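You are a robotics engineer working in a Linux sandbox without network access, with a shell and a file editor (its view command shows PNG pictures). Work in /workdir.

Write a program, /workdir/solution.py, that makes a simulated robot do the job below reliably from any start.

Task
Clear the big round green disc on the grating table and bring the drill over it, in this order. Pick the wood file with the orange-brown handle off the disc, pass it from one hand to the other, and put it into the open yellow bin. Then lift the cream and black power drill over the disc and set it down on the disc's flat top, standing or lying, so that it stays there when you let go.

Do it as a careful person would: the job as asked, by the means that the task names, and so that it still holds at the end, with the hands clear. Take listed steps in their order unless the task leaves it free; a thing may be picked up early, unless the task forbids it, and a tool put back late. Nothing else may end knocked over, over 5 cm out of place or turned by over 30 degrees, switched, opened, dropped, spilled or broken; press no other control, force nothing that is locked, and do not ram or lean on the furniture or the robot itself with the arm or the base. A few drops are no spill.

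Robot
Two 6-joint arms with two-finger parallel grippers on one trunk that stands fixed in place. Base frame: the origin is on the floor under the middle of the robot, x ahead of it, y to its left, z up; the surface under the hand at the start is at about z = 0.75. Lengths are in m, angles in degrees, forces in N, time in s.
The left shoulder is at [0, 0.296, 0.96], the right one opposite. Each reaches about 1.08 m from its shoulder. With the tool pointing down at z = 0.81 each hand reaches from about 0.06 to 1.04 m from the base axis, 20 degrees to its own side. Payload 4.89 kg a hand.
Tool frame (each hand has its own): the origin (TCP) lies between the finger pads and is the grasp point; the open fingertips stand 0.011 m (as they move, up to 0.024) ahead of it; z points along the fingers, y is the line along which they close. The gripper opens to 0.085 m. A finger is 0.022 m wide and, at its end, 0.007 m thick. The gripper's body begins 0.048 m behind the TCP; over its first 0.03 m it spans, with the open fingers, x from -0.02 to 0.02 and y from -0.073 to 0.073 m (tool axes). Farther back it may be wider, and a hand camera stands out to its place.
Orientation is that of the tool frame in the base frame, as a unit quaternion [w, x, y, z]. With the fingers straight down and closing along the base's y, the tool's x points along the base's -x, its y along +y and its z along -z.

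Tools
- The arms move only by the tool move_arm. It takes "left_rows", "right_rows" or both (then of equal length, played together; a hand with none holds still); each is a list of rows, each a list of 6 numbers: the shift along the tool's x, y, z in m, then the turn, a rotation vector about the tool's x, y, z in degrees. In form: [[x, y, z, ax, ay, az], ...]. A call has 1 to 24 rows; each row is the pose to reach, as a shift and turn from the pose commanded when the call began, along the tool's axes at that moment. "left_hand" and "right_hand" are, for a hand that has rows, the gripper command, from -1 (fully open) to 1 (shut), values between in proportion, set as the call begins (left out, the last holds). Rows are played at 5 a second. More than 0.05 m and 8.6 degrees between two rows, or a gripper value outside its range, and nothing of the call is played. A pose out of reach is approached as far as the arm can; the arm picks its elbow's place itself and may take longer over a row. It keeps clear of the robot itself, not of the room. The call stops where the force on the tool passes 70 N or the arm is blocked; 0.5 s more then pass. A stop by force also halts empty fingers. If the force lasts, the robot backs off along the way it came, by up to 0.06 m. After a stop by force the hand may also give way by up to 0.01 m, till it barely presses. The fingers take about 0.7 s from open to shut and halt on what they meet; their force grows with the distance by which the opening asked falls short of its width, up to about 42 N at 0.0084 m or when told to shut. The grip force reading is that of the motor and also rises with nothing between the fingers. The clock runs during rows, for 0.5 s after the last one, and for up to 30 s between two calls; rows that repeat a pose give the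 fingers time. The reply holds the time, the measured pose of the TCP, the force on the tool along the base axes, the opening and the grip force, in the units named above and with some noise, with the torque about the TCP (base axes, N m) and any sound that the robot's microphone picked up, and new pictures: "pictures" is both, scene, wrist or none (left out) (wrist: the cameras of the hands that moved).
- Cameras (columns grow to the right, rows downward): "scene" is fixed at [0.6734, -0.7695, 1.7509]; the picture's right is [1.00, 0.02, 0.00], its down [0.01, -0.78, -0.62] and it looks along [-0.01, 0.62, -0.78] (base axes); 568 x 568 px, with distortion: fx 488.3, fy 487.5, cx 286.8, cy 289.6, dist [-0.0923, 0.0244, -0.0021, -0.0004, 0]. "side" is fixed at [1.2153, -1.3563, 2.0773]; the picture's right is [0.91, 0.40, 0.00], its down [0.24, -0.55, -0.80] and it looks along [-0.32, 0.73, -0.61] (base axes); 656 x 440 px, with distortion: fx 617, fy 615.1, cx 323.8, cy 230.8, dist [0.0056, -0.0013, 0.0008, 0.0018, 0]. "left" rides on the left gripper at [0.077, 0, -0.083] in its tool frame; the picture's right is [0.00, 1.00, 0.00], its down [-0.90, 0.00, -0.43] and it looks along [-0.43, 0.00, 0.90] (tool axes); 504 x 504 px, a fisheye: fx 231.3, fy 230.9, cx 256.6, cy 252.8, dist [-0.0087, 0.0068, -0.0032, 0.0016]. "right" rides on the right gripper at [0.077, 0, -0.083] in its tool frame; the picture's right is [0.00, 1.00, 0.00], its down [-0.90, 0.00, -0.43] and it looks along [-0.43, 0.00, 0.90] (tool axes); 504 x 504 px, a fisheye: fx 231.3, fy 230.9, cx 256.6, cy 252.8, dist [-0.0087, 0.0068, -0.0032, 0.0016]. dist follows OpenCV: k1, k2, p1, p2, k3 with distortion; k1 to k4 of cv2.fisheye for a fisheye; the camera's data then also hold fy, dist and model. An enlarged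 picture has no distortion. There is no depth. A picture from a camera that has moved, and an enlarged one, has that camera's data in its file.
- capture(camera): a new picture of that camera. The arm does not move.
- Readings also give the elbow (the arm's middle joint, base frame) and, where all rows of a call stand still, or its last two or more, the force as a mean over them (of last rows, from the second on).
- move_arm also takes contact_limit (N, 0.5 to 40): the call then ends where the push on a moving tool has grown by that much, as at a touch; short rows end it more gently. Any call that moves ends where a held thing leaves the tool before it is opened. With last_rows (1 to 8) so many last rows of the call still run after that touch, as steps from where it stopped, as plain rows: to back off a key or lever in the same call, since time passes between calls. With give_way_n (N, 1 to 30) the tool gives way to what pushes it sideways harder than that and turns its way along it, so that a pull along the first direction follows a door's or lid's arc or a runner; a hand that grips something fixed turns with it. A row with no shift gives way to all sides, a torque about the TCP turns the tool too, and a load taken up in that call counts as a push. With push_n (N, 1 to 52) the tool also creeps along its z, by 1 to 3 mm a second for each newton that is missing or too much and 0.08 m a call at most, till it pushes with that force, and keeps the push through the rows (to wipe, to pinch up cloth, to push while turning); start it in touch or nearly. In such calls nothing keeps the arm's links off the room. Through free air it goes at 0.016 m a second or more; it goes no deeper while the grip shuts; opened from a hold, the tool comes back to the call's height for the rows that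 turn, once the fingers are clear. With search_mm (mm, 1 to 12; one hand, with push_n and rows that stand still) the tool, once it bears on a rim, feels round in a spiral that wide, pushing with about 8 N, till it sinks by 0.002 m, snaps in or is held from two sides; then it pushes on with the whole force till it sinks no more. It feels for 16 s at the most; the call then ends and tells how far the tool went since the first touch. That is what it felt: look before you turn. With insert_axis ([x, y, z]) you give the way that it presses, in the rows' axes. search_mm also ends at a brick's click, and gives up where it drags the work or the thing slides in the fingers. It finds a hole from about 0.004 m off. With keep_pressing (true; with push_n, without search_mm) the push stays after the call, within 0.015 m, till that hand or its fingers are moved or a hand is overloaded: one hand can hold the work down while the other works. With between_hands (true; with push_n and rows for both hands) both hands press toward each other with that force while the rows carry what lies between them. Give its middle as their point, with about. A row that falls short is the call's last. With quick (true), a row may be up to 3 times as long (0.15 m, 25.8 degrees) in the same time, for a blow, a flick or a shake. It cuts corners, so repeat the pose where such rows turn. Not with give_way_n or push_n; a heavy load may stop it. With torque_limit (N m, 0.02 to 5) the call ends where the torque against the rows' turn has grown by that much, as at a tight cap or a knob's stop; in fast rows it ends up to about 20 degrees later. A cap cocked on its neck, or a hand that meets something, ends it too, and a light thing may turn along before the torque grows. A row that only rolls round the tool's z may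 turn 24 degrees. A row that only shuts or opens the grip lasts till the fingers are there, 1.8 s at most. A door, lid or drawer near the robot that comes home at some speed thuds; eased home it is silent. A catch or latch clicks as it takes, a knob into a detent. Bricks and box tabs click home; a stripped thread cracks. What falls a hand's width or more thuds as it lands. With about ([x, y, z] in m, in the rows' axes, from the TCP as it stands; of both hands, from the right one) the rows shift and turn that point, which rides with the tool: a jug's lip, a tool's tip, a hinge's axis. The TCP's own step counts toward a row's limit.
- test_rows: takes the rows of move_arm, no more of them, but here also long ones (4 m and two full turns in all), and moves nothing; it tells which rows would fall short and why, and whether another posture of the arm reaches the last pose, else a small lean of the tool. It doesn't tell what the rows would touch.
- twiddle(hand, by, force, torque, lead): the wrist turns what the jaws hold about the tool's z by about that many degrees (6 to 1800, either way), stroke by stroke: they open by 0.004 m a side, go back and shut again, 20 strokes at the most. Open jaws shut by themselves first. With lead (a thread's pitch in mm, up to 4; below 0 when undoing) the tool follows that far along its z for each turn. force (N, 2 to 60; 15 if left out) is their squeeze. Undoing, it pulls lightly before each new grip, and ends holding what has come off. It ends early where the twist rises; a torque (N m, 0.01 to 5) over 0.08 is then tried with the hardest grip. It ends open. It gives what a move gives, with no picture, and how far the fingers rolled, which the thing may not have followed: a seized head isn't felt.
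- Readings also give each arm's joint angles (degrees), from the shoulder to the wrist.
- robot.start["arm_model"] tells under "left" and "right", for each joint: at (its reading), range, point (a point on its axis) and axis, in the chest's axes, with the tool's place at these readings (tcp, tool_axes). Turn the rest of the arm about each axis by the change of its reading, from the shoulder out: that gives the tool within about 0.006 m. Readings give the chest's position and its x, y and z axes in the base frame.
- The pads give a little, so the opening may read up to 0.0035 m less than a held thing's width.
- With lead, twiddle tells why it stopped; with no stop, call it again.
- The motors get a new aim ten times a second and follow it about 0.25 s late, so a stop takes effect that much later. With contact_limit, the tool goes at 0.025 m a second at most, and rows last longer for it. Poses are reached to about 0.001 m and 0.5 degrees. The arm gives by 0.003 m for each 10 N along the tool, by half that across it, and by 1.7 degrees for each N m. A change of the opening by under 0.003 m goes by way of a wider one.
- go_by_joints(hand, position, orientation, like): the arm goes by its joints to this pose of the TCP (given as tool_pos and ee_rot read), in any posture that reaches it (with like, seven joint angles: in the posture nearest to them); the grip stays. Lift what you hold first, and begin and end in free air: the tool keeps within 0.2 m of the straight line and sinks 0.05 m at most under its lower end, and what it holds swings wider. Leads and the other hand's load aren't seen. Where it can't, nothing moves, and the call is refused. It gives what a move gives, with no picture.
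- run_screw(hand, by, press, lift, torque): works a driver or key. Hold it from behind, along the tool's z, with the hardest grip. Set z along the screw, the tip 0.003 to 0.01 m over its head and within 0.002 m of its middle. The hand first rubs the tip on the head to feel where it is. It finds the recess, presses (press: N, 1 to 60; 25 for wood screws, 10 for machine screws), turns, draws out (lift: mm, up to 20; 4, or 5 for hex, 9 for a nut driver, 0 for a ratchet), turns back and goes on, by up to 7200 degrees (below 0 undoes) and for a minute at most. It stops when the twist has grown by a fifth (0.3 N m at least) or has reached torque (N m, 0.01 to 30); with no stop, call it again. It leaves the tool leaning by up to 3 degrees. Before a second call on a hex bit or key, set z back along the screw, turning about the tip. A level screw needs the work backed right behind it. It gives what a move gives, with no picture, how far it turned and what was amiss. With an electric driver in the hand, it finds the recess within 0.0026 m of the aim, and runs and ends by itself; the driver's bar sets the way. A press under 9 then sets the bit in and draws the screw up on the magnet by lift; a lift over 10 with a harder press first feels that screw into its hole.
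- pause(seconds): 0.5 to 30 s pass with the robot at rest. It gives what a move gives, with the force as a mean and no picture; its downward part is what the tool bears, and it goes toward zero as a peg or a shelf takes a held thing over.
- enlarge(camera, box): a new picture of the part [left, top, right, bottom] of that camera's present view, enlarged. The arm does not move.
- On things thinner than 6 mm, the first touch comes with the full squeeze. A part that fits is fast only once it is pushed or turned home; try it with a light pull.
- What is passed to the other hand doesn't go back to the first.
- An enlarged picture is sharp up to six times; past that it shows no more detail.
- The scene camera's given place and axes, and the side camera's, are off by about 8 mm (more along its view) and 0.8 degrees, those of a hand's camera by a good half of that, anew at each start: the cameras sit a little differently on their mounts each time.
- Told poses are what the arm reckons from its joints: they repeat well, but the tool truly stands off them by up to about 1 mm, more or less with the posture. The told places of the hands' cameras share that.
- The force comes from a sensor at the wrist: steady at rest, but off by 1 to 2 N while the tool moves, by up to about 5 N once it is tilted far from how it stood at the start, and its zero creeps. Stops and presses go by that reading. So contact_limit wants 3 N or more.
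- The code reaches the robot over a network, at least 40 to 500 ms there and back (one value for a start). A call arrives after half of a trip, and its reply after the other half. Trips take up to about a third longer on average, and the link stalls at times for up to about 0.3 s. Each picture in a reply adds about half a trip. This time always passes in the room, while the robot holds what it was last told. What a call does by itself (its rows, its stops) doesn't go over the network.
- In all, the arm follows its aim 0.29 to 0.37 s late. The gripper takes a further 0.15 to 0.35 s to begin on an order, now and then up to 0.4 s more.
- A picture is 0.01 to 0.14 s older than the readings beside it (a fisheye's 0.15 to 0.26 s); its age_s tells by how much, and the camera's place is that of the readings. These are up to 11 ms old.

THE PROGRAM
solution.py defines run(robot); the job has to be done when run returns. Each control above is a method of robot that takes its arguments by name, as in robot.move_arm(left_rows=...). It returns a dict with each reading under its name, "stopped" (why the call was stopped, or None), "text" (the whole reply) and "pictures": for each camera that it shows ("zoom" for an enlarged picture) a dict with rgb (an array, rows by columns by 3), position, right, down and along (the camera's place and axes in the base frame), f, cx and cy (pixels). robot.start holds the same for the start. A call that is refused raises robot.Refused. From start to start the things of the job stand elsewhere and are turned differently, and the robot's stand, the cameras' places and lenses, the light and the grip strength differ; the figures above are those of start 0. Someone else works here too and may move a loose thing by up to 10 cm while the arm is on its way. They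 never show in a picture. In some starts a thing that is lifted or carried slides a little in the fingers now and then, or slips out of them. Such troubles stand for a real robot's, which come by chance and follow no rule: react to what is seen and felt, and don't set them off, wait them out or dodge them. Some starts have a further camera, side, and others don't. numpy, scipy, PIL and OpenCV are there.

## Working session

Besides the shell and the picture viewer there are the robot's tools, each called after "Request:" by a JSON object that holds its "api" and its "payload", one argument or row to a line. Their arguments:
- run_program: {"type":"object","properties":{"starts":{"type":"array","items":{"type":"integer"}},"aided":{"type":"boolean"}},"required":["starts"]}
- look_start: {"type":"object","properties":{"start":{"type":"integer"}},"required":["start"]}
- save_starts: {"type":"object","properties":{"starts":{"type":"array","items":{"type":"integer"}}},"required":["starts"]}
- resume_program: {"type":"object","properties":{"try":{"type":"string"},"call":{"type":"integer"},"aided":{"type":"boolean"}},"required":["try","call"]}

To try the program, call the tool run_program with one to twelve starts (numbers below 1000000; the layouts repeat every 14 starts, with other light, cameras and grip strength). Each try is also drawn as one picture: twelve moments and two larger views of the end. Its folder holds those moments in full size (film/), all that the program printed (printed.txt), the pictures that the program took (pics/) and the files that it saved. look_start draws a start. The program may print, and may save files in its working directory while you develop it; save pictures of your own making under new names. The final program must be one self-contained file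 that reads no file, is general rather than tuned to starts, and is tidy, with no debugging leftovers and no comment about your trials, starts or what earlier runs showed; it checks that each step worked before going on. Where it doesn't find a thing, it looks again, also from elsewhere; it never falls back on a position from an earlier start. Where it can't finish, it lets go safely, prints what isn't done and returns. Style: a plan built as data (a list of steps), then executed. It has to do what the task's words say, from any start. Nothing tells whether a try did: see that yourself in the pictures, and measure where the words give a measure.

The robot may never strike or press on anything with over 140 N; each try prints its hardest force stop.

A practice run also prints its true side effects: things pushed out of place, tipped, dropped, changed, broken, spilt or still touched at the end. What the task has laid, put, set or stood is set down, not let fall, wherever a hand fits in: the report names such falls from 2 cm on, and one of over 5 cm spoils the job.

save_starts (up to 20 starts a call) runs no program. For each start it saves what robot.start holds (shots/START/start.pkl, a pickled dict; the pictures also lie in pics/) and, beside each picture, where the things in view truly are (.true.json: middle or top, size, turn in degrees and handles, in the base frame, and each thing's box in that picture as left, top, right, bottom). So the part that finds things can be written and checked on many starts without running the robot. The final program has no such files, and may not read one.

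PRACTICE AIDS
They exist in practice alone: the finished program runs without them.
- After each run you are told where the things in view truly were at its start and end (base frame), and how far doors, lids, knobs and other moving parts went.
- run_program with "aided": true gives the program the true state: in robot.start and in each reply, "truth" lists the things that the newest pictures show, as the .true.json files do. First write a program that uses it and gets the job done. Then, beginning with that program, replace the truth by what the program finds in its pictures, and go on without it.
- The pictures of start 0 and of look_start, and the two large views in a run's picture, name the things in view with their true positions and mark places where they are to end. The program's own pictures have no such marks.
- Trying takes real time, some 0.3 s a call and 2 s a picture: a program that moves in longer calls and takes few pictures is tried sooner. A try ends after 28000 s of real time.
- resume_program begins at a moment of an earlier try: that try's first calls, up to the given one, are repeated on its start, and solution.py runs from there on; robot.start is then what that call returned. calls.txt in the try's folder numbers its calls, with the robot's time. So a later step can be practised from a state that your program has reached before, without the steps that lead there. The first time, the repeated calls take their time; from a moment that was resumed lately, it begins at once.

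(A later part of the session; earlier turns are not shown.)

```bash
cd /workdir; cat dev/parts/p3* dev/parts/p4* dev/parts/p5*
```

```text
# ---------------------------------------------------------------- pictures

class View:
    """A picture with its camera, and with what may stand before the thing that is looked at:
    some spheres (`blind`) and the bin, given by its pose."""

    def __init__(self, picture, offset, gains, blind, bin_pose):
        self.rgb = (np.asarray(picture["rgb"]) * gains).astype(np.float32)
        self.position = np.asarray(picture["position"], float) + offset
        self.axes = np.array([picture["right"], picture["down"], picture["along"]], float)
        self.focal = np.array([picture["f"], picture.get("fy", picture["f"])])
        self.centre = np.array([picture["cx"], picture["cy"]])
        self.fisheye = picture.get("model") == "fisheye"
        self.dist = np.asarray(picture.get("dist", np.zeros(5)), float)
        self.blind, self.bin_pose = blind, bin_pose

    def behind(self, *spheres):
        """The same view with more that stands in the way."""
        view = copy.copy(self)
        view.blind = np.vstack([self.blind, *spheres])
        return view

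    def _bend(self, plane):
        """Distort normalised picture coordinates."""
        k = self.dist
        a, b = plane[..., 0], plane[..., 1]
        r2 = a * a + b * b
        if self.fisheye:
            return plane * (1 + r2 * (k[0] + r2 * (k[1] + r2 * (k[2] + r2 * k[3]))))[..., None]
        skew = np.stack([2 * k[2] * a * b + k[3] * (r2 + 2 * a * a),
                         2 * k[3] * a * b + k[2] * (r2 + 2 * b * b)], -1)
        return plane * (1 + r2 * (k[0] + r2 * (k[1] + r2 * k[4])))[..., None] + skew

    def project(self, points):
        """Pixels of points, and which of them lie in the picture."""
        local = (np.asarray(points, float) - self.position) @ self.axes.T
        across = np.hypot(local[..., 0], local[..., 1]) + 1e-12
        angle = np.arctan2(across, local[..., 2])
        widest = 1.07 if self.fisheye else 0.85
        spread = np.minimum(angle, 1.3) if self.fisheye else np.tan(np.minimum(angle, widest))
        pixels = self._bend(local[..., :2] * (spread / across)[..., None]) * self.focal + self.centre
        size = np.array(self.rgb.shape[1::-1])
        return pixels, (angle < widest) & ((pixels > 1) & (pixels < size - 2)).all(-1)

    def rays(self, pixels):
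        bent = (np.asarray(pixels, float) - self.centre) / self.focal
        plane = bent
        for _ in range(8):
            plane = plane + bent - self._bend(plane)
        r = np.linalg.norm(plane, axis=-1, keepdims=True) + 1e-12
        angle = r if self.fisheye else np.arctan(r)
        return np.concatenate([plane / r * np.sin(angle), np.cos(angle)], -1) @ self.axes

    def on_level(self, pixels, height):
        """Where the rays through these pixels meet a level plane."""
        rays = self.rays(pixels)
        return self.position + rays * (height - self.position[2]) / np.minimum(rays[..., 2:], -0.05)

    def hidden(self, points, depth=np.inf):
        """Which directions are covered by blind spheres that lie nearer than this depth."""
        rays = unit(points - self.position)
        hit = np.zeros(rays.shape[:-1], bool)
        for *centre, radius in self.blind:
            towards = centre - self.position
            if radius < np.linalg.norm(towards) < depth + radius:
                hit |= rays @ towards > math.sqrt(towards @ towards - radius ** 2)
        return hit

    def walled_off(self, points, body):
        """In which directions a wall of the bin stands before a body, given by points all over it."""
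        if self.bin_pose is None or not len(body):
            return False
        rays, towards = unit(points - self.position), body - self.position
        depths = np.linalg.norm(towards, axis=1)[(rays @ unit(towards).T).argmax(-1)]
        eye = carry(inverse(self.bin_pose), self.position)
        return box_depth(eye, rays @ self.bin_pose[:3, :3], BIN_BOXES[:-1]) < depths - 0.015

    def sample(self, image, points):
        """Values of a picture-sized image at a 2-D array of points, and where they are seen."""
        pixels, inside = self.project(points)
        return cv2.remap(image, pixels.astype(np.float32), None, cv2.INTER_LINEAR), inside


def hand_outline(opening):
    """Spheres, in the tool frame, that cover the fingers and the palm in a picture."""
    _, tip = finger_state(opening)
    linkage = hand_spheres(opening)[5:] + (0, 0, 0, 0.003)
    parts = [linkage[linkage[:, 0] < 0.05], beads((0, -0.025, -0.073), (0, 0.025, -0.073), 0.028, 5)]
    for side in (-1, 1):
        y = opening / 2
        parts.append(beads((0, side * (y + 0.006), tip - 0.006), (0, side * (y + 0.012), tip - 0.045), 0.010, 6))
        parts.append(beads((0.014, side * (y + 0.012), tip - 0.05), (0.014, side * 0.013, -0.077), 0.010, 8))
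        parts.append(beads((0, side * (y + 0.02), tip - 0.055), (0, side * 0.045, -0.075), 0.018, 4))
    return np.vstack(parts)


def camera_offset(view, tool, opening):
    """How far a hand's camera sits from its told place (tool axes), from the edges of its
    fingertips against a bright ground. None if they don't stand out."""
    _, tip = finger_state(opening)
    inner, outer = [], []
    for side in (-1, 1):
        y = side * opening / 2
        for a, b, out in (((-0.007, y, tip), (0.007, y, tip), (0, 0, 0.0013)),
                          ((-0.011, y, tip - 0.016), (-0.011, y, tip - 0.004), (-0.0013, 0, 0))):
            inner.append(np.linspace(a, b, 10) - out)
            outer.append(np.linspace(a, b, 10) + out)
    inner, outer = np.vstack(inner), np.vstack(outer)
    grey = cv2.GaussianBlur(view.rgb.mean(2), (0, 0), 0.8)

    def contrast(offsets):
        dark, light = (view.sample(grey, carry(tool, edge - offsets[:, None]))[0] for edge in (inner, outer))
        step = (light - dark) / (np.abs(light - dark) + light + 20) * 2
        return step.reshape(len(offsets), 4, -1).mean(2)

    best = np.zeros(3)
    for reach, count in ((0.02, 29), (0.0016, 9), (0.0004, 9)):
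        grid = np.linspace(-reach, reach, count)
        offsets = best + np.stack(np.meshgrid(grid, grid, grid), -1).reshape(-1, 3)
        edges = contrast(offsets)
        top = (edges.mean(1) + 0.3 * edges.min(1)).argmax()
        best = offsets[top]
    return best if edges[top].min() > 0.2 else None


# ---------------------------------------------------------------- the things of the job

TABLE, DISC_TOP = 0.75, 0.997
DISC_COLOUR = np.array([0.82, 1.0, 1.01])
WARM, YELLOW, CREAM, BLACK, PLAIN = range(1, 6)


def disc_distance(points):
    """Distance to the disc of points taken from the middle of its top."""
    radius, height = np.hypot(points[..., 0], points[..., 1]), points[..., 2]
    return np.maximum.reduce([height, radius - 0.338, 0.68 * (radius - 0.268) + 0.73 * height])


def block(low, high):
    return np.array(list(product(*zip(low, high))))


def barrel(*rings, height=0.0, sides=12, tall=1.0):
    """Corners of a faceted body along x, from (x, half width) pairs."""
    angles = (np.arange(sides) + 0.5) * 2 * math.pi / sides
    ring = np.column_stack([0 * angles, np.cos(angles), tall * np.sin(angles)]) / math.cos(math.pi / sides)
    return np.vstack([ring * radius + (x, 0, height) for x, radius in rings])


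class Thing:
    """A rigid thing.

    pieces: (colour, corners) of its convex parts. telling: how much each colour counts in
    recognising it; the first is searched for, at the points `marks`. spheres or boxes: its body,
    for clearance. rests: roughly how it is turned when at rest; none if it rests at any roll about x.
    """

    def __init__(self, name, pieces, telling, marks, mass_centre, rests=(np.eye(4),), spheres=(), boxes=None):
        self.name, self.telling, self.marks, self.mass_centre = name, telling, marks, mass_centre
        self.spheres, self.boxes = np.vstack([np.zeros((0, 4)), *spheres]), boxes
        self.colours = [colour for colour, _ in pieces]
        self.corners = np.vstack([corners for _, corners in pieces])
        ends = np.cumsum([0] + [len(corners) for _, corners in pieces])
        self.slices = [slice(a, b) for a, b in zip(ends, ends[1:])]
        self.middles = np.array([corners.mean(0) for _, corners in pieces])
        self.round = not rests
        self.rests = [self.settled(rest) for rest in rests or [np.eye(4)]]

    def middle(self, pose):
        return carry(pose, self.mass_centre)

    def lowest(self, pose):
        corners = carry(pose, self.corners)
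        return corners[corners[:, 2].argmin()]

    def rested(self, pose, height):
        return raised(pose, height - self.lowest(pose)[2])

    def settled(self, pose):
        """The pose on a level surface at height 0 into which it would rock from this one."""
        def rocked(angles):
            return self.rested(turn(X, angles[0]) @ turn(Y, angles[1]) @ pose, 0)
        return rocked(nearest_best(lambda angles: self.middle(rocked(angles))[2], 2, 1.0))

    def levelling(self, pose):
        """Axis and angle of the least turn after which it could rest on a level."""
        ups = [pose[:3, :3] @ rest[2, :3] for rest in self.rests]
        if self.round:
            ups = [frame(UP, x=UP, z=pose[:3, :3] @ self.rests[0][0, :3])[:3, 0]]
        return min((tilt_between(up, UP) for up in ups), key=lambda tilt: tilt[1])

    def levelled(self, pose, height):
        return self.rested(about(self.middle(pose), turn(*self.levelling(pose))) @ pose, height)

    def moved(self, a, b):
        return np.linalg.norm(carry(a, self.corners) - carry(b, self.corners), axis=1).max()

    def distance(self, pose, points):
        local = carry(inverse(pose), points)
        return sphere_distance(local, self.spheres) if self.boxes is None else box_distance(local, self.boxes)


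# The file: x along the handle from its butt, z across the blade's flats. The blade dips a little.
FERRULE = 0.12
BLADE = shift(FERRULE, 0, -0.001) @ turn(Y, 4.1)
FILE_TIP = carry(BLADE, (0.125, 0, 0))
FILE = Thing("file", [
    (WARM, barrel((0, 0.007), (0.008, 0.013), (0.06, 0.0136), (0.101, 0.01), (0.105, 0.0088), sides=8)),
    (PLAIN, barrel((0.105, 0.0086), (0.118, 0.0086))),
    (BLACK, carry(BLADE, block((0, -0.0087, -0.0025), (0.125, 0.0087, 0.0025)))),
], telling={WARM: 0.8, BLACK: 0.2}, marks=[(0.05, 0, 0)], mass_centre=(0.13, 0, 0), rests=(), spheres=[
    beads((0.0135, 0, 0), (0.07, 0, 0), 0.0148, 5), beads((0.085, 0, 0), (0.11, 0, 0), 0.012, 3),
    *(placed(BLADE, beads((0, y, 0), (0.122, y, 0), 0.003, 8)) for y in (-0.006, 0.006))])

# The bin: on its base, y from the low front lip to the back wall. The last box is its floor.
BIN_FLOOR, BIN_RIM, BIN_INSIDE = 0.006, 0.125, (0.142, 0.225)
BIN_BOXES = np.array([[(-0.075, -0.1175, 0), (-0.071, 0.1175, BIN_RIM)],
                      [(0.071, -0.1175, 0), (0.075, 0.1175, BIN_RIM)],
                      [(-0.075, 0.1125, 0), (0.075, 0.1175, BIN_RIM)],
                      [(-0.075, 0.1025, 0.109), (0.075, 0.1175, BIN_RIM)],
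                      [(-0.075, -0.1175, 0), (0.075, -0.1125, 0.072)],
                      [(-0.075, -0.1175, 0), (0.075, 0.1175, BIN_FLOOR)]])
# After a fall, the file may also lean on something or lie across the bin.
FILE_LEANS = [raised(FILE.rests[0], BIN_RIM), *(FILE.rested(turn(Y, slope), 0) for slope in (-60, -35, 35, 60))]
BIN = Thing("bin", [(YELLOW, block(*box)) for box in BIN_BOXES], telling={YELLOW: 1.0},
            marks=[(0, 0, 0.09)], mass_centre=(0, 0, 0.05), boxes=BIN_BOXES)

# The drill: standing on its battery, x towards the bit. Switch, trigger and catch are red.
# It can also lie on either side, or be tipped forward over its toe onto the bit.
DRILL_AXIS, DRILL_TOE, DRILL_WEIGHT = 0.198, (0.075, 0, 0), 17.5
DRILL = Thing("drill", [
    (CREAM, barrel((-0.047, 0.026), (-0.02, 0.029), (0.035, 0.029), (0.055, 0.028),
                   height=DRILL_AXIS, tall=1.1)),
    (BLACK, barrel((-0.076, 0.019), (-0.047, 0.026), height=DRILL_AXIS, tall=1.1)),
    (PLAIN, barrel((0.055, 0.027), (0.078, 0.027), height=DRILL_AXIS)),
    (BLACK, barrel((0.078, 0.025), (0.098, 0.025), height=DRILL_AXIS)),
    (BLACK, barrel((0.098, 0.021), (0.135, 0.021), (0.147, 0.012), height=DRILL_AXIS)),
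    (PLAIN, barrel((0.147, 0.003), (0.218, 0.003), height=DRILL_AXIS, sides=4)),
    (WARM, block((0.007, -0.009, 0.229), (0.025, 0.009, 0.238))),
    (WARM, block((0.022, -0.008, 0.135), (0.04, 0.008, 0.16))),
    (BLACK, block((-0.028, -0.016, 0.075), (0.02, 0.016, 0.168))),
    (CREAM, np.vstack([block((-0.035, -0.035, 0.05), (0.07, 0.035, 0.062)),
                       block((-0.03, -0.025, 0.062), (0.055, 0.025, 0.075))])),
    (BLACK, block((-0.04, -0.037, 0), (0.075, 0.037, 0.05))),
    (WARM, block((0.075, -0.014, 0.03), (0.079, 0.014, 0.044))),
], telling={WARM: 0.3, CREAM: 0.45, BLACK: 0.25},
    marks=[(0.016, 0, 0.235), (0.031, 0, 0.148), (0.077, 0, 0.037)],
    mass_centre=(0.022, 0, 0.12), rests=(np.eye(4), turn(X, 90), turn(X, -90), turn(Y, 53)), spheres=[
    beads((-0.047, 0, DRILL_AXIS), (0.07, 0, DRILL_AXIS), 0.031, 7),
    beads((0.09, 0, DRILL_AXIS), (0.13, 0, DRILL_AXIS), 0.023, 3),
    beads((0.15, 0, DRILL_AXIS), (0.217, 0, DRILL_AXIS), 0.005, 8),
    beads((-0.005, 0, 0.08), (0, 0, 0.16), 0.024, 5),
    *(beads((-0.018, y, 0.026), (0.053, y, 0.026), 0.027, 3) for y in (-0.014, 0.014))])


# ---------------------------------------------------------------- finding things in pictures

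RECOGNISED = 0.7
STILL_THERE = {FILE: 0.4, BIN: 0.6, DRILL: 0.6}
GRID = 0.004
GROUND = np.dstack(np.meshgrid(np.arange(0.1, 1.5, GRID), np.arange(-1.1, 1.1, GRID)))

# Ways in which a thing may be off its expected pose: shifts along, then turns about, x, y and z.
ON_LEVEL, IN_JAWS, BUT_ROLL, ANY_WAY = (0, 1, 5), (0, 2, 4), (0, 1, 2, 4, 5), (0, 1, 2, 3, 4, 5)

# A fitted pose: how well the pictures agree (0 to 1), how much is in view, and the pixels that speak for it.
Match = namedtuple("Match", "pose agreement shown evidence")


def disc_votes(view):
    """For each place on GROUND, how much the view shows the disc's two rims round a smooth top."""
    span = np.arange(-90, 91) * GRID
    spoke = span[None] + 1j * span[:, None]
    inside = (np.abs(spoke) < 0.21) / np.sum(np.abs(spoke) < 0.21)
    votes = 0
    for radius, height in ((0.245, DISC_TOP), (0.325, 0.93)):
        points = np.dstack([GROUND, np.full(GROUND.shape[:2], height)])
        flat, seen = view.sample(np.log(view.rgb.mean(2) + 20), points)
        slope = cv2.Sobel(flat, -1, 1, 0) + 1j * cv2.Sobel(flat, -1, 0, 1)
        edges = slope ** 2 / (np.abs(slope) ** 2 + 0.02) * (seen & ~view.hidden(points))
        ring = (np.abs(np.abs(spoke) - radius) < 0.012) * np.exp(2j * np.angle(spoke))
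        ring /= np.abs(ring).sum()
        votes += cv2.filter2D(edges.real, -1, ring.real) + cv2.filter2D(edges.imag, -1, ring.imag)
        votes -= 0.3 * cv2.filter2D(np.abs(edges), -1, inside)
    return votes


def colour_gains(view, disc):
    """Factors for red, green and blue that take out a colour cast, as the disc's top shows it."""
    span = np.linspace(-0.15, 0.15, 30)
    points = disc + np.dstack([*np.meshgrid(span, span), np.zeros((30, 30))])
    rgb, inside = view.sample(view.rgb, points)
    seen = inside & ~view.hidden(points)
    gains = DISC_COLOUR / np.median(rgb[seen], 0) if seen.mean() > 0.25 else np.ones(3)
    return gains / gains.mean()


def colour_maps(rgb):
    """For each colour of the things, how well each pixel matches it (0 to 1)."""
    red, green, blue = cv2.split(rgb)
    light = red + green + blue
    total = light + 60
    bright = light / (np.percentile(light[::4, ::4], 85) + 1)
    yellowness = (np.minimum(red, green) - blue - 0.5 * np.maximum(red - green, 0)) / total
    maps = np.zeros((PLAIN + 1, *light.shape), np.float32)
    maps[WARM] = ramp((red - green) / total, 0.0, 0.07) * ramp(yellowness, 0.11, 0.06)
    maps[YELLOW] = ramp(yellowness, 0.04, 0.12)
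    maps[CREAM] = (ramp((green - red) / total, 0.085, 0.055) * ramp(bright, 0.40, 0.60)
                   * ramp((red - blue) / total, 0.08, 0.04))
    # In the bin, the blade shows as a streak that is darker or less yellow than its surroundings.
    patch = np.ones((len(light) // 8,) * 2, np.uint8)
    around, in_bin = (cv2.morphologyEx(each, cv2.MORPH_CLOSE, patch) for each in (total, maps[YELLOW]))
    streak = np.maximum(1 - maps[YELLOW], ramp(total / around, 0.94, 0.86)) * (1 - maps[WARM])
    maps[BLACK] = np.maximum(ramp(bright, 0.58, 0.36) * ramp((red - blue) / total, 0.09, 0.04), in_bin * streak)
    return maps


class Window:
    """A small undistorted picture of a thing's surroundings, to compare drawn poses with."""

    # For each colour: what a pixel counts, and the match at which it speaks neither way.
    WEIGHT = np.array([0, 2.0, 1.0, 0.6, 0.6, 0], np.float32)[:, None, None]
    EVEN = np.array([0, 0.4, 0.4, 0.75, 0.65, 0], np.float32)[:, None, None]

    def __init__(self, view, thing, pose, margin, size):
        self.thing, self.eye, self.size = thing, view.position, size
        corners = carry(pose, thing.corners) - self.eye
        rays, depths = unit(corners), np.linalg.norm(corners, axis=1)
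        end = rays[(rays @ rays.mean(0)).argmin()]
        along = unit(end + rays[(rays @ end).argmin()])
        self.axes = (frame((0, 0, 0), x=end, z=along) @ turn(UP, 35))[:3, :3]
        spread = np.arccos(np.clip(rays @ along, -1, 1)) + margin / depths
        self.focal = size / 2 / math.tan(min(spread.max(), 1.1))
        grid = (np.arange(size) - size / 2) / self.focal
        points = self.eye + np.dstack([*np.meshgrid(grid, grid), np.ones((size, size))]) @ self.axes.T
        self.rgb, inside = view.sample(view.rgb, points)
        coarse = points[1::4, 1::4]
        hidden = view.hidden(coarse, depths.max()) | view.walled_off(coarse, carry(pose, thing.spheres[:, :3]))
        self.seen = inside & ~hidden.repeat(4, 0).repeat(4, 1)
        self.maps = colour_maps(self.rgb)
        self.area = (view.focal[0] / self.focal) ** 2 * (1 + grid ** 2 + grid[:, None] ** 2) ** -1.5
        self.evidence = ((self.maps - self.EVEN) * self.WEIGHT * self.area * self.seen).ravel()

    def draw(self, pose):
        """The thing's colours as they would appear at this pose."""
        local = (carry(pose, self.thing.corners) - self.eye) @ self.axes
        pixels = local[:, :2] / np.maximum(local[:, 2:], 0.02) * self.focal + self.size / 2
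        pixels = np.round(np.clip(pixels, -2000, 2000) * 16).astype(np.int32)
        depths = np.linalg.norm(carry(pose, self.thing.middles) - self.eye, axis=1)
        drawing = np.zeros((self.size, self.size), np.uint8)
        for piece in np.argsort(-depths):
            outline = cv2.convexHull(pixels[self.thing.slices[piece]])
            cv2.fillConvexPoly(drawing, outline, self.thing.colours[piece], shift=4)
        return drawing

    def score(self, pose):
        drawing = self.draw(pose).ravel()
        drawn = np.flatnonzero(drawing > 0)
        return self.evidence[drawing[drawn].astype(int) * drawing.size + drawn].sum()

    def pixels(self, pose):
        return self.area[(self.draw(pose) > 0) & self.seen].sum()

    def shown(self, pose):
        """How much of the thing's telling colours nothing hides."""
        drawing = self.draw(pose)
        return sum(weight * np.sum((drawing == colour) & self.seen) / (np.sum(drawing == colour) + 1)
                   for colour, weight in self.thing.telling.items())

    def tally(self, pose):
        """For each telling colour: the pixels that agree, and those that could have."""
        drawing, counts = self.draw(pose), []
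        for colour in self.thing.telling:
            expected, match = (drawing == colour) & self.seen, self.maps[colour] * self.area
            possible = self.area[expected].sum()
            if colour in (WARM, YELLOW):
                reach = 2 * int(0.12 * math.sqrt(expected.sum()) + 2) + 1
                near = cv2.dilate(expected.astype(np.uint8), np.ones((reach, reach))) > 0
                possible += match[near & (drawing == 0) & self.seen].sum()
            counts.append((match[expected].sum(), possible))
        return np.array(counts)


def refine(thing, views, pose, freedom=ON_LEVEL, pivot=None, reach=0.03, firmness=0):
    """The Match within about this reach of a pose that best explains the views.
    `freedom` is taken in the frame `pivot`, else in the room's axes at the thing's middle.
    `firmness` is the share of the score that each metre away from the given pose has to earn."""
    pivot = shift(*thing.middle(pose)) if pivot is None else pivot
    expected = carry(pose, thing.middles)

    def moved(steps):
        twist = np.zeros(6)
        twist[list(freedom)] = steps * reach
        return pivot @ shift(*twist[:3]) @ turn(twist[3:], 500 * np.linalg.norm(twist[3:])) @ start

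    def cost(steps):
        candidate = moved(steps)
        score = np.dot(weights, [window.score(candidate) for window in windows])
        return abs(score) * firmness * np.linalg.norm(carry(candidate, thing.middles) - expected, axis=1).mean() - score

    for size in (160, 380):
        windows = [Window(view, thing, pose, reach + 0.01, size) for view in views]
        weights = [(window.pixels(pose) + 200) ** -0.5 for window in windows]
        start = inverse(pivot) @ pose
        pose = moved(nearest_best(cost, len(freedom), -0.2, nearest_best(cost, len(freedom), 0.5)))
        reach /= 3.5
    agreeing, possible = sum(weight * window.tally(pose) for weight, window in zip(weights, windows)).T
    agreement = np.dot(agreeing / (possible + 4 * max(weights)), list(thing.telling.values()))
    return Match(pose, agreement, max(window.shown(pose) for window in windows),
                 sum(window.score(pose) for window in windows))


def refine_leaning(thing, views, pose, reach):
    """As refine, for a thing that needn't lie level. It takes views from more than one place."""
    return refine(thing, views, pose, BUT_ROLL if thing.round else ANY_WAY, pose @ shift(*thing.mass_centre), reach)


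def blobs(view, colour, least=6):
    """Pixel centres of the picture's patches of one colour, the largest first."""
    mask = (colour_maps(view.rgb)[colour] > 0.7).astype(np.uint8)
    _, _, stats, centres = cv2.connectedComponentsWithStats(mask)
    order = 1 + np.argsort(-stats[1:, cv2.CC_STAT_AREA])
    return [centres[i] for i in order if stats[i, cv2.CC_STAT_AREA] >= least]


def search(thing, view, disc, rests):
    """Matches for the thing resting in one of these ways, on the table or on the disc."""
    guesses = []
    patches = blobs(view, next(iter(thing.telling)))[:25]
    for pixel, height, rest, mark in product(patches, (TABLE, DISC_TOP), rests, thing.marks):
        mark = carry(rest, mark)
        spot = view.on_level(pixel, height + mark[2])
        on_disc = np.linalg.norm((spot - disc)[:2]) < 0.28
        if on_disc != (height == DISC_TOP) or spot[0] < 0.35 or np.linalg.norm(spot[:2]) > 1.2:
            continue
        poses = [shift(*spot) @ turn(UP, yaw) @ shift(*-mark) @ rest for yaw in range(0, 360, 12)]
        window = Window(view, thing, poses[0], 0.15, 200)
        scores = np.array([window.score(pose) for pose in poses])
        peaks = (scores >= np.roll(scores, 1)) & (scores > np.roll(scores, -1))
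        guesses += [(scores[i], poses[i]) for i in np.flatnonzero(peaks)]
    guesses.sort(key=lambda guess: -guess[0])
    return [refine(thing, [view], pose) for _, pose in guesses[:10]]
```

```bash
cd /workdir; cat dev/parts/p6* dev/parts/p7*
```

```text
# ---------------------------------------------------------------- the robot among the things

HANDS = ("right", "left")
WIDE = 0.085
NEVER = -np.inf

# What a hand holds: the thing, its pose in the tool frame, and the opening when it was gripped.
Load = namedtuple("Load", "thing hold width")

Way = namedtuple("Way", "state cost path")
CLEAR, TIGHT, BARRED = range(3)


class Setback(Exception):
    """Something went other than planned."""


def other(hand):
    return "left" if hand == "right" else "right"


def downward(x, y, z):
    return frame((x, y, z), x=-X, z=-UP)


def parking(hand):
    return downward(0.42, 0.5 if hand == "left" else -0.5, 1.25)


def ranked(options):
    """The choices of those (merit, choice) pairs that can be done, the best first."""
    return [choice for merit, choice in sorted(options, key=lambda option: -option[0]) if merit > NEVER]


def exists(choices):
    return any(True for _ in choices)


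def first(choices, purpose):
    for choice in choices:
        return choice
    raise Setback(f"there is no way to {purpose}")


class Rig:
    """The robot, and what is known of the things round it."""

    def __init__(self, robot):
        self.robot, self.now = robot, robot.start
        chest = np.array(robot.start["chest position"])
        self.arms = {hand: Arm(robot.start["arm_model"][hand], chest) for hand in HANDS}
        self.fixed_cameras = [name for name in robot.start["pictures"] if name not in HANDS]
        self.camera_offsets, self.colour_gains = {}, {}
        self.disc = None
        self.lying = {}
        self.missing = {FILE, BIN, DRILL}
        self.first_places, self.sightings = {}, {}
        self.vain_looks, self.vain_grips = [], Counter()
        self.held = {}
        self.giver = self.taker = None
        self.passed = self.file_caught = self.drill_set = False

    # Readings

    def pose(self, hand):
        w, *xyz = self.now[f"{hand}_ee_rot"]
        pose = shift(*self.now[f"{hand}_tool_pos"])
        pose[:3, :3] = Rotation.from_quat([*xyz, w]).as_matrix()
        return pose

    def opening(self, hand):
        return self.now[f"{hand}_grip_width"]

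    def upward_force(self, hand):
        return self.now[f"{hand}_contact_force"][2]

    def holder(self, thing):
        return next((hand for hand, load in self.held.items() if load.thing is thing), None)

    def where(self, thing):
        hand = self.holder(thing)
        return self.pose(hand) @ self.held[hand].hold if hand else self.lying.get(thing)

    def look(self, camera, thing=None, fingers_hide=True):
        """A new view, which knows what stands in the way of this thing."""
        picture = self.call("capture", camera=camera)["pictures"][camera]
        blind = [self.body(hand, load=False) for hand in HANDS if hand != camera]
        blind += [placed(self.where(each), each.spheres + (0, 0, 0, 0.003)) for each in (FILE, DRILL)
                  if each is not thing and each not in self.missing]
        offset = np.zeros(3)
        if camera in HANDS:
            offset = self.pose(camera)[:3, :3] @ self.camera_offsets.get(camera, offset)
            if fingers_hide:
                blind.append(placed(self.pose(camera), hand_outline(self.opening(camera))))
        return View(picture, offset, self.colour_gains.get(camera, 1.0), np.vstack(blind), self.lying.get(BIN))

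    # Reach and clearance

    def rider(self, hand, opening=None, load=True):
        """The hand and its load as spheres in the tool frame. True stands for its present load."""
        load = self.held.get(hand) if load is True else load
        spheres = hand_spheres(self.opening(hand) if opening is None else opening)
        return np.vstack([spheres, placed(load.hold, load.thing.spheres)]) if load else spheres

    def body(self, hand, pose=None, load=True):
        pose = self.pose(hand) if pose is None else pose
        return np.vstack([self.arms[hand].links(pose), placed(pose, self.rider(hand, load=load))])

    def busy_partner(self, hand):
        """The other arm's body if it holds something; an empty one would make way."""
        return self.body(other(hand)) if other(hand) in self.held else None

    def distances(self, points, partner=None, ignore=None):
        """Distances of points to the disc, to each thing and to a partner arm."""
        found = [thing.distance(pose, points) for thing, pose in self.lying.items()
                 if thing is not ignore and thing not in self.missing]
        if self.disc is not None:
            found.append(disc_distance(points - self.disc))
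        if partner is not None:
            found.append(sphere_distance(points, partner))
        return found

    def clearances(self, hand, poses, rider, partner, ignore=None):
        """The clearance from each obstacle at each pose. While a thing is missing, all below the
        disc's top counts as taken."""
        spheres = np.concatenate([self.arms[hand].posture(poses)[2], placed(poses, rider)], 1)
        points = spheres[..., :3]
        floor = np.maximum(points[..., 2] - (DISC_TOP if self.missing else TABLE), 0.3 - points[..., 0])
        return (np.array([floor, *self.distances(points, partner, ignore)]) - spheres[..., 3]).min(-1)

    def rate(self, hand, poses, rider, least, partner=None, ignore=None):
        """How comfortably the hand passes through these poses with at least this clearance."""
        ease = self.arms[hand].ease(poses)
        if ease < 4:
            return NEVER
        partner = self.busy_partner(hand) if partner is None else partner
        spare = self.clearances(hand, np.array(poses), rider, partner, ignore).min(1) - least
        return min(ease, 22) - 300 * np.maximum(0.025 - spare, 0).sum() if spare.min() > 0 else NEVER

    def drafts(self, hand, goal):
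        """Plain ways to a pose, the shortest first: out, across and in. The drill stays level."""
        start = self.pose(hand)
        anchor = inverse(start) @ shift(*DRILL.middle(self.where(DRILL))) if self.holder(DRILL) == hand else np.eye(4)
        top = max(start[2, 3], goal[2, 3])

        def vias(pose):
            inward = unit((self.arms[hand].base - pose[:3, 3]) * (1, 1, 0))
            moves = product((0, 0.1, 0.25), top - pose[2, 3] + np.array([0, 0.08, 0.2]))
            return [pose, backed(pose, 0.1), *(shift(*inward * pull + UP * rise) @ pose for pull, rise in moves)]

        def leg(a, b, long_way=False):
            return sweep(a @ anchor, b @ anchor, long_way) @ inverse(anchor)

        outs, ins = [leg(start, via) for via in vias(start)], [leg(via, goal) for via in vias(goal)]
        return sorted((np.concatenate([out, leg(out[-1], back[0], long_way)[1:], back[1:]])
                       for out, back, long_way in product(outs, ins, (False, True))), key=len)

    def route(self, hand, goal, partner, margin):
        """The best Way to a pose: short, within reach and with about this margin to things."""
        rider, start = self.rider(hand), self.pose(hand)
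        ends = self.clearances(hand, np.array([start, goal]), rider, partner).min(1, keepdims=True)
        least_ease = min(0.5, self.arms[hand].ease([start]) - 1)

        def judged(path, limit=np.inf):
            ease = self.arms[hand].posture(path)[1]
            cost = len(path) + 0.2 * (np.maximum(8 - ease, 0) ** 2).sum()
            if cost > limit:
                return Way(BARRED, np.inf, path)
            room = self.clearances(hand, path, rider, partner)
            state = sum((room < np.minimum(ends - 0.003, least)).any() for least in (margin / 3, 0.003))
            cost += 20 * (np.maximum(1 - room / margin, 0) ** 2).sum()
            return Way(BARRED if ease.min() < least_ease else state, cost, path)

        def better(*ways):
            return min(ways, key=lambda way: way[:2])

        best = Way(BARRED, np.inf, None)
        for path in self.drafts(hand, goal):
            best = better(best, judged(path, best.cost if best.state == CLEAR else np.inf))
        room = self.clearances(hand, best.path, rider, partner)
        if best.state != CLEAR or (room < 0.7 * np.minimum(ends, margin)).any():
            best = better(best, judged(relaxed(best.path, lambda path: judged(path).cost)))
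        return best

    def has_way(self, hand, goal):
        return self.route(hand, goal, self.busy_partner(hand), 0.05).state == CLEAR

    # Moving

    def call(self, control, **arguments):
        """Use a control of the robot, and see that no load has been lost."""
        try:
            self.now = {**self.now, **getattr(self.robot, control)(**arguments)}
        except self.robot.Refused as refusal:
            raise Setback(f"{control} was refused: {refusal}") from refusal
        for hand, load in self.held.items():
            slipped = f"{hand}_rows" in arguments and "left the tool" in (self.now["stopped"] or "")
            if slipped or self.opening(hand) < 0.4 * load.width:
                self.unload(hand)
                self.missing.add(load.thing)
                self.call("pause", seconds=2.0)
                raise Setback(f"the {load.thing.name} slipped out of the {hand} hand")
        return self.now

    def play(self, hand, path, speed, touch=None):
        """Run along a path, easing in and out. Tells whether a touch of this force ended it."""
        steps = np.array([gap(a, b) for a, b in zip(path, path[1:])]) / (0.04, 7.0)
        effort = np.r_[0, np.cumsum(steps.max(1) + 1e-6)] / speed
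        calls = math.ceil(effort[-1] / 20)
        count = math.ceil(effort[-1] / calls) + 2
        pace = np.minimum(np.minimum(np.arange(1, count + 1), np.arange(count, 0, -1)), 3)
        shares = np.append(np.cumsum(pace) / pace.sum(), 1)
        for call in range(calls):
            at = np.minimum((call + shares) / calls, 1) * effort[-1]
            start = self.pose(hand)
            local = inverse(start) @ path
            shifts = [np.interp(at, effort, local[:, axis, 3]) for axis in range(3)]
            turns = Slerp(effort, Rotation.from_matrix(local[:, :3, :3]))(at).as_rotvec(degrees=True)
            arguments = {f"{hand}_rows": np.column_stack([*shifts, turns]).tolist()}
            if touch:
                arguments["contact_limit"] = touch
            stopped = self.call("move_arm", **arguments)["stopped"]
            if stopped and touch and "as was asked" in stopped:
                return True
            if stopped:
                raise Setback(f"the {hand} hand was stopped: {stopped}")
            aim = start @ shift(*np.array(shifts)[:, -1]) @ turn(turns[-1], np.linalg.norm(turns[-1]))
            distance, angle = gap(self.pose(hand), aim)
            if distance > 0.015 or angle > 5:
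                raise Setback(f"the {hand} hand fell short")
        return False

    def make_way(self, hand, path, room):
        """Park the other hand if it is empty and leaves less than this room along the path."""
        if other(hand) not in self.held:
            if self.clearances(hand, path, self.rider(hand), self.body(other(hand)))[-1].min() < room:
                self.park(other(hand))

    def move(self, hand, *keys, speed=0.4, touch=None):
        """Go straight through these poses."""
        path = thread([self.pose(hand), *keys])
        self.make_way(hand, path, 0.04)
        return self.play(hand, path, speed, touch)

    def reach(self, hand, goal, margin=0.05):
        """Find a way to a pose and take it."""
        state, _, path = self.route(hand, goal, self.busy_partner(hand), margin)
        if state == BARRED:
            raise Setback(f"the {hand} hand has no clear way")
        self.make_way(hand, path, 0.08)
        self.play(hand, path, 0.6 if hand in self.held else 1.0)

    def is_parked(self, hand):
        return gap(self.pose(hand), parking(hand))[0] < 0.02

    def park(self, hand):
        if not self.is_parked(hand):
            state, _, path = self.route(hand, parking(hand), self.body(other(hand)), 0.06)
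            if state == BARRED:
                raise Setback(f"the {hand} hand can't make way")
            self.play(hand, path, 0.8)

    def grip(self, hand, opening):
        if abs(self.opening(hand) - opening) > 0.004:
            self.call("move_arm", **{f"{hand}_rows": [[0] * 6] * 6, f"{hand}_hand": 1 - 2 * opening / WIDE})

    def seize(self, hand, thing, narrowest, widest):
        """Shut the hand. If the opening fits, the thing is its load. The pads square it up, unless
        it is heavy and gripped aslant."""
        hold = inverse(self.pose(hand)) @ self.where(thing)
        self.grip(hand, 0)
        if not narrowest < self.opening(hand) < widest:
            return False
        across = max(hold[:3, :3].T, key=lambda axis: abs(axis[1]))
        axis, angle = tilt_between(across, Y * np.sign(across[1]))
        if thing is FILE or angle < 8:
            hold = turn(axis, angle) @ hold
            hold[1, 3] = 0
        self.held.pop(self.holder(thing), None)
        self.lying.pop(thing, None)
        self.held[hand] = Load(thing, hold, self.opening(hand))
        return True

    def unload(self, hand):
        load = self.held.pop(hand)
        self.lying[load.thing] = self.pose(hand) @ load.hold

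    def draw_back(self, hand, opening, distance):
        """Open the fingers, then take the hand straight back."""
        self.grip(hand, opening)
        self.move(hand, backed(self.pose(hand), distance))


# ---------------------------------------------------------------- looking round

CAMERA = np.array([0.077, 0, -0.083])
LOOKOUTS = [("right", downward(0.62, -0.4, 1.32)), ("left", downward(0.62, 0.2, 1.27)),
            ("left", downward(0.8, 0.3, 1.2)), ("right", downward(0.75, -0.1, 1.25)),
            ("left", downward(0.45, 0.0, 1.25)), ("right", downward(0.45, -0.7, 1.25))]


def glances(rig, thing=None):
    """Views that take no move."""
    return [rig.look(camera, thing) for camera in (*rig.fixed_cameras, *HANDS) if camera not in rig.held]


def lookouts(rig, thing=None):
    """Views of the workplace from one place above it after another."""
    for hand, pose in LOOKOUTS:
        if hand not in rig.held and rig.rate(hand, [pose], rig.rider(hand), 0.05) > NEVER and rig.has_way(hand, pose):
            rig.reach(hand, pose)
            yield rig.look(hand, thing)


def viewpoints(rig, hand, points, thing=None, distances=(0.33, 0.42, 0.55), aim=0):
    """(merit, direction, tool pose) of the ways in which a hand's camera can look at some points.
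    With aim 0 they lie ahead of the camera, beside the fingers. A loaded hand looks past its load."""
    target, rider = points.mean(0), rig.rider(hand)
    directions = [(0, 0), *product((20, 40, 60), range(0, 360, 30))]
    for (tilt, heading), distance, skew in product(directions, distances, (-33, 33) if hand in rig.held else (0,)):
        way = carry(turn(UP, heading) @ turn(Y, tilt), -UP)
        eye = target - way * distance
        pose = frame(eye, x=rig.arms[hand].base - target, z=way) @ turn(X, skew) @ turn(Y, aim) @ shift(*-CAMERA)
        merit = rig.rate(hand, [pose], rider, 0.045)
        if merit > NEVER:
            lines = np.linspace(eye, points, 50)[:-2]
            covered = np.min(rig.distances(lines, rig.busy_partner(hand), thing), (0, 1)) < 0.004
            yield merit - 40 * covered.mean() - 30 * distance - 10 * gap(rig.pose(hand), pose)[0], way, pose


def inspect(rig, thing, pose, liking, hands=HANDS):
    """A view of the thing's place from close by, from a direction that `liking` rates well."""
    points = carry(pose, thing.middles)
    options = ranked((merit + liking(way) - 15 * (hand in rig.held), (hand, viewpoint))
                     for hand in hands if rig.holder(DRILL) != hand
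                     for merit, way, viewpoint in viewpoints(rig, hand, points, thing))
    hand, viewpoint = first((option for option in options[:25] if rig.has_way(*option)), f"look at the {thing.name}")
    rig.reach(hand, viewpoint)
    return rig.look(hand, thing)


def find_disc(rig):
    votes = 0
    for view in chain((rig.look(camera) for camera in rig.fixed_cameras), lookouts(rig)):
        votes = votes + disc_votes(view)
        middle = GROUND.reshape(-1, 2)[votes.argmax()]
        rival = votes[np.linalg.norm(GROUND - middle, axis=2) > 0.1].max()
        if view.fisheye and votes.max() > max(0.4, 1.3 * rival):
            rig.disc = np.append(middle, DISC_TOP)
            rig.giver, rig.taker = sorted(HANDS, key=lambda hand: np.linalg.norm(rig.arms[hand].base - rig.disc))
            return
    raise Setback("the disc is not to be seen")


def check_hand_camera(rig, hand):
    """Find how a hand's camera sits and how it shows colours, with the fingertips before the disc."""
    rig.grip(hand, WIDE)
    spot = rig.disc + 0.04 * unit((rig.arms[hand].base - rig.disc) * (1, 1, 0))
    poses = ranked((merit - 15 * way[2], pose)
                   for merit, way, pose in viewpoints(rig, hand, spot[None], distances=(0.27,), aim=39))
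    brightest, estimates = np.asarray(rig.robot.start["pictures"][hand]["rgb"], np.float32), [np.zeros(3)]
    gains = np.ones(3)
    for pose in poses[:4]:
        rig.reach(hand, pose)
        view = rig.look(hand)
        gains = colour_gains(view, rig.disc)
        view.rgb = brightest = np.maximum(brightest, view.rgb)
        offset = camera_offset(view, rig.pose(hand), rig.opening(hand))
        if offset is not None:
            estimates.append(offset)
            if np.linalg.norm(estimates[-1] - estimates[-2]) < 0.0012:
                break
    rig.park(hand)
    rig.camera_offsets[hand], rig.colour_gains[hand] = estimates[-1], gains


def check_cameras(rig):
    for camera in (*HANDS, *rig.fixed_cameras):
        if camera in HANDS and camera not in rig.colour_gains:
            check_hand_camera(rig, camera)
        elif camera not in rig.colour_gains:
            rig.colour_gains[camera] = colour_gains(rig.look(camera), rig.disc)


def surface_under(rig, point):
    return DISC_TOP if np.linalg.norm((point - rig.disc)[:2]) < 0.28 else TABLE


def likely(rig, thing, views, near, rests):
    """Plausible matches for a thing in any of these views, the best and the nearest to a hint first."""
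    def merit(match):
        distance = 0 if near is None else np.linalg.norm((thing.middle(match.pose) - near)[:2])
        return match.agreement * math.sqrt(match.shown) - 0.3 * max(distance - 0.2, 0)
    return ranked((merit(match), match) for view in views for match in search(thing, view, rig.disc, rests)
                  if match.agreement > 0.5 and match.shown > 0.25)


def guesses(rig, thing):
    """Poses at which the thing may be: where it was last known, then what the cameras suggest."""
    near = rig.disc if thing is FILE else None
    if thing in rig.lying:
        near = thing.middle(rig.lying[thing])
        yield thing.rested(rig.lying[thing], surface_under(rig, near))
    for views in chain([glances(rig, thing)], ([view] for view in lookouts(rig, thing))):
        yield from (match.pose for match in likely(rig, thing, views, near, thing.rests)[:3])


def find(rig, thing):
    """Go and look at one guess after another until the thing is plainly seen."""
    disturbed = thing is not BIN and thing in rig.lying
    rests = thing.rests + FILE_LEANS if disturbed and thing is FILE else thing.rests
    visited = []
    for guess in guesses(rig, thing):
        spot = thing.middle(guess)
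        if any(np.linalg.norm(spot - earlier) < 0.06 for earlier in visited):
            continue
        visited.append(spot)
        tried = [unit(spot - eye) for target, eye in rig.vain_looks if np.linalg.norm(spot - target) < 0.1]
        view = inspect(rig, thing, guess,
                       lambda way: -40 * abs(way[2] + 0.93) - 40 * sum(way @ each > 0.93 for each in tried))
        matches = likely(rig, thing, [view], spot, rests)
        rig.sightings[thing] = [view]
        if matches and (disturbed or thing is DRILL or np.linalg.norm(thing.middle(matches[0].pose) - spot) > 0.1):
            matches = from_two_sides(rig, thing, matches[:5])
        if matches and matches[0].agreement > RECOGNISED and matches[0].shown > 0.5:
            rig.lying[thing] = matches[0].pose
            rig.first_places.setdefault(thing, thing.middle(matches[0].pose))
            rig.missing.remove(thing)
            rig.vain_looks.clear()
            return
        rig.vain_looks.append((spot, view.position))
    raise Setback(f"the {thing.name} is not to be seen")


def from_two_sides(rig, thing, matches):
    """Check matches from another side as well, which also tells whether the thing leans on something."""
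    pose, views = matches[0].pose, rig.sightings[thing]
    before, across = unit(thing.middle(pose) - views[0].position), unit(np.cross(UP, pose[:3, 0]))
    views.append(inspect(rig, thing, pose,
                         lambda way: 30 * abs(way @ across) - 20 * way[2] - 2 * abs(tilt_between(way, before)[1] - 40)))
    options = []
    for match in matches:
        level = thing.levelled(match.pose, surface_under(rig, thing.middle(match.pose)))
        options.append((0.08, refine(thing, views, level)))
        if thing is not BIN:
            options.append((0, refine_leaning(thing, views, match.pose, 0.06)))
    most = max(1, *(match.evidence for _, match in options))
    return ranked((bonus + match.agreement + 0.5 * match.evidence / most, match) for bonus, match in options
                  if thing.lowest(match.pose)[2] > TABLE - 0.04)


def find_missing(rig):
    for hand in HANDS:
        if hand not in rig.held:
            rig.grip(hand, WIDE)
    for thing in (BIN, DRILL, FILE):
        if thing in rig.missing:
            find(rig, thing)


def still_there(rig, thing, view):
    """Take the thing's pose afresh from a view, if it is about where it was."""
    pose = rig.lying[thing]
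    if thing.levelling(pose)[1] < 5:
        match, leeway = refine(thing, [view], pose, firmness=3 * (thing is FILE)), 0.035
    else:
        rig.sightings[thing].append(view)
        match, leeway = refine_leaning(thing, rig.sightings[thing], pose, 0.04), 0.07
    if match.agreement < STILL_THERE[thing] or thing.moved(match.pose, pose) > leeway:
        return False
    rig.lying[thing] = match.pose
    return True


def recheck(rig, thing, view):
    if not still_there(rig, thing, view):
        rig.missing.add(thing)
        raise Setback(f"the {thing.name} is not where it was")


def measure_hold(rig, hand, views, holds=None):
    """Fit to the views how the load sits in the hand. `holds` are the guesses, the likeliest first."""
    load, tool = rig.held[hand], rig.pose(hand)

    def fitted(guesses):
        matches = (refine(load.thing, views, tool @ hold, IN_JAWS, tool, firmness=2 if views[1:] else 6)
                   for hold in guesses)
        return ranked((match.agreement - 0.015 * order, match) for order, match in enumerate(matches))[0]

    match = fitted(holds or [load.hold])
    if match.agreement < RECOGNISED and views[1:]:
        match = fitted(turn(Y, swing) @ inverse(tool) @ match.pose for swing in (0, -25, 25, -50, 50, -75, 75))
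    if match.agreement > 0.5:
        rig.held[hand] = load._replace(hold=inverse(tool) @ match.pose)


def own_view(rig, hand):
    """The hand's view of its load. A handle that reaches out under the camera is in front of the fingers."""
    load = rig.held[hand]
    return rig.look(hand, load.thing, fingers_hide=load.thing is DRILL or load.hold[0, 3] < 0.09)


def measure_from_side(rig, hand):
    """Let the other hand look at the load from the side, where a swing shows best."""
    thing, across = rig.held[hand].thing, rig.pose(hand)[:3, 1]
    side_view = inspect(rig, thing, rig.where(thing), lambda way: 50 * abs(way @ across), [other(hand)])
    measure_hold(rig, hand, [own_view(rig, hand), side_view])
```

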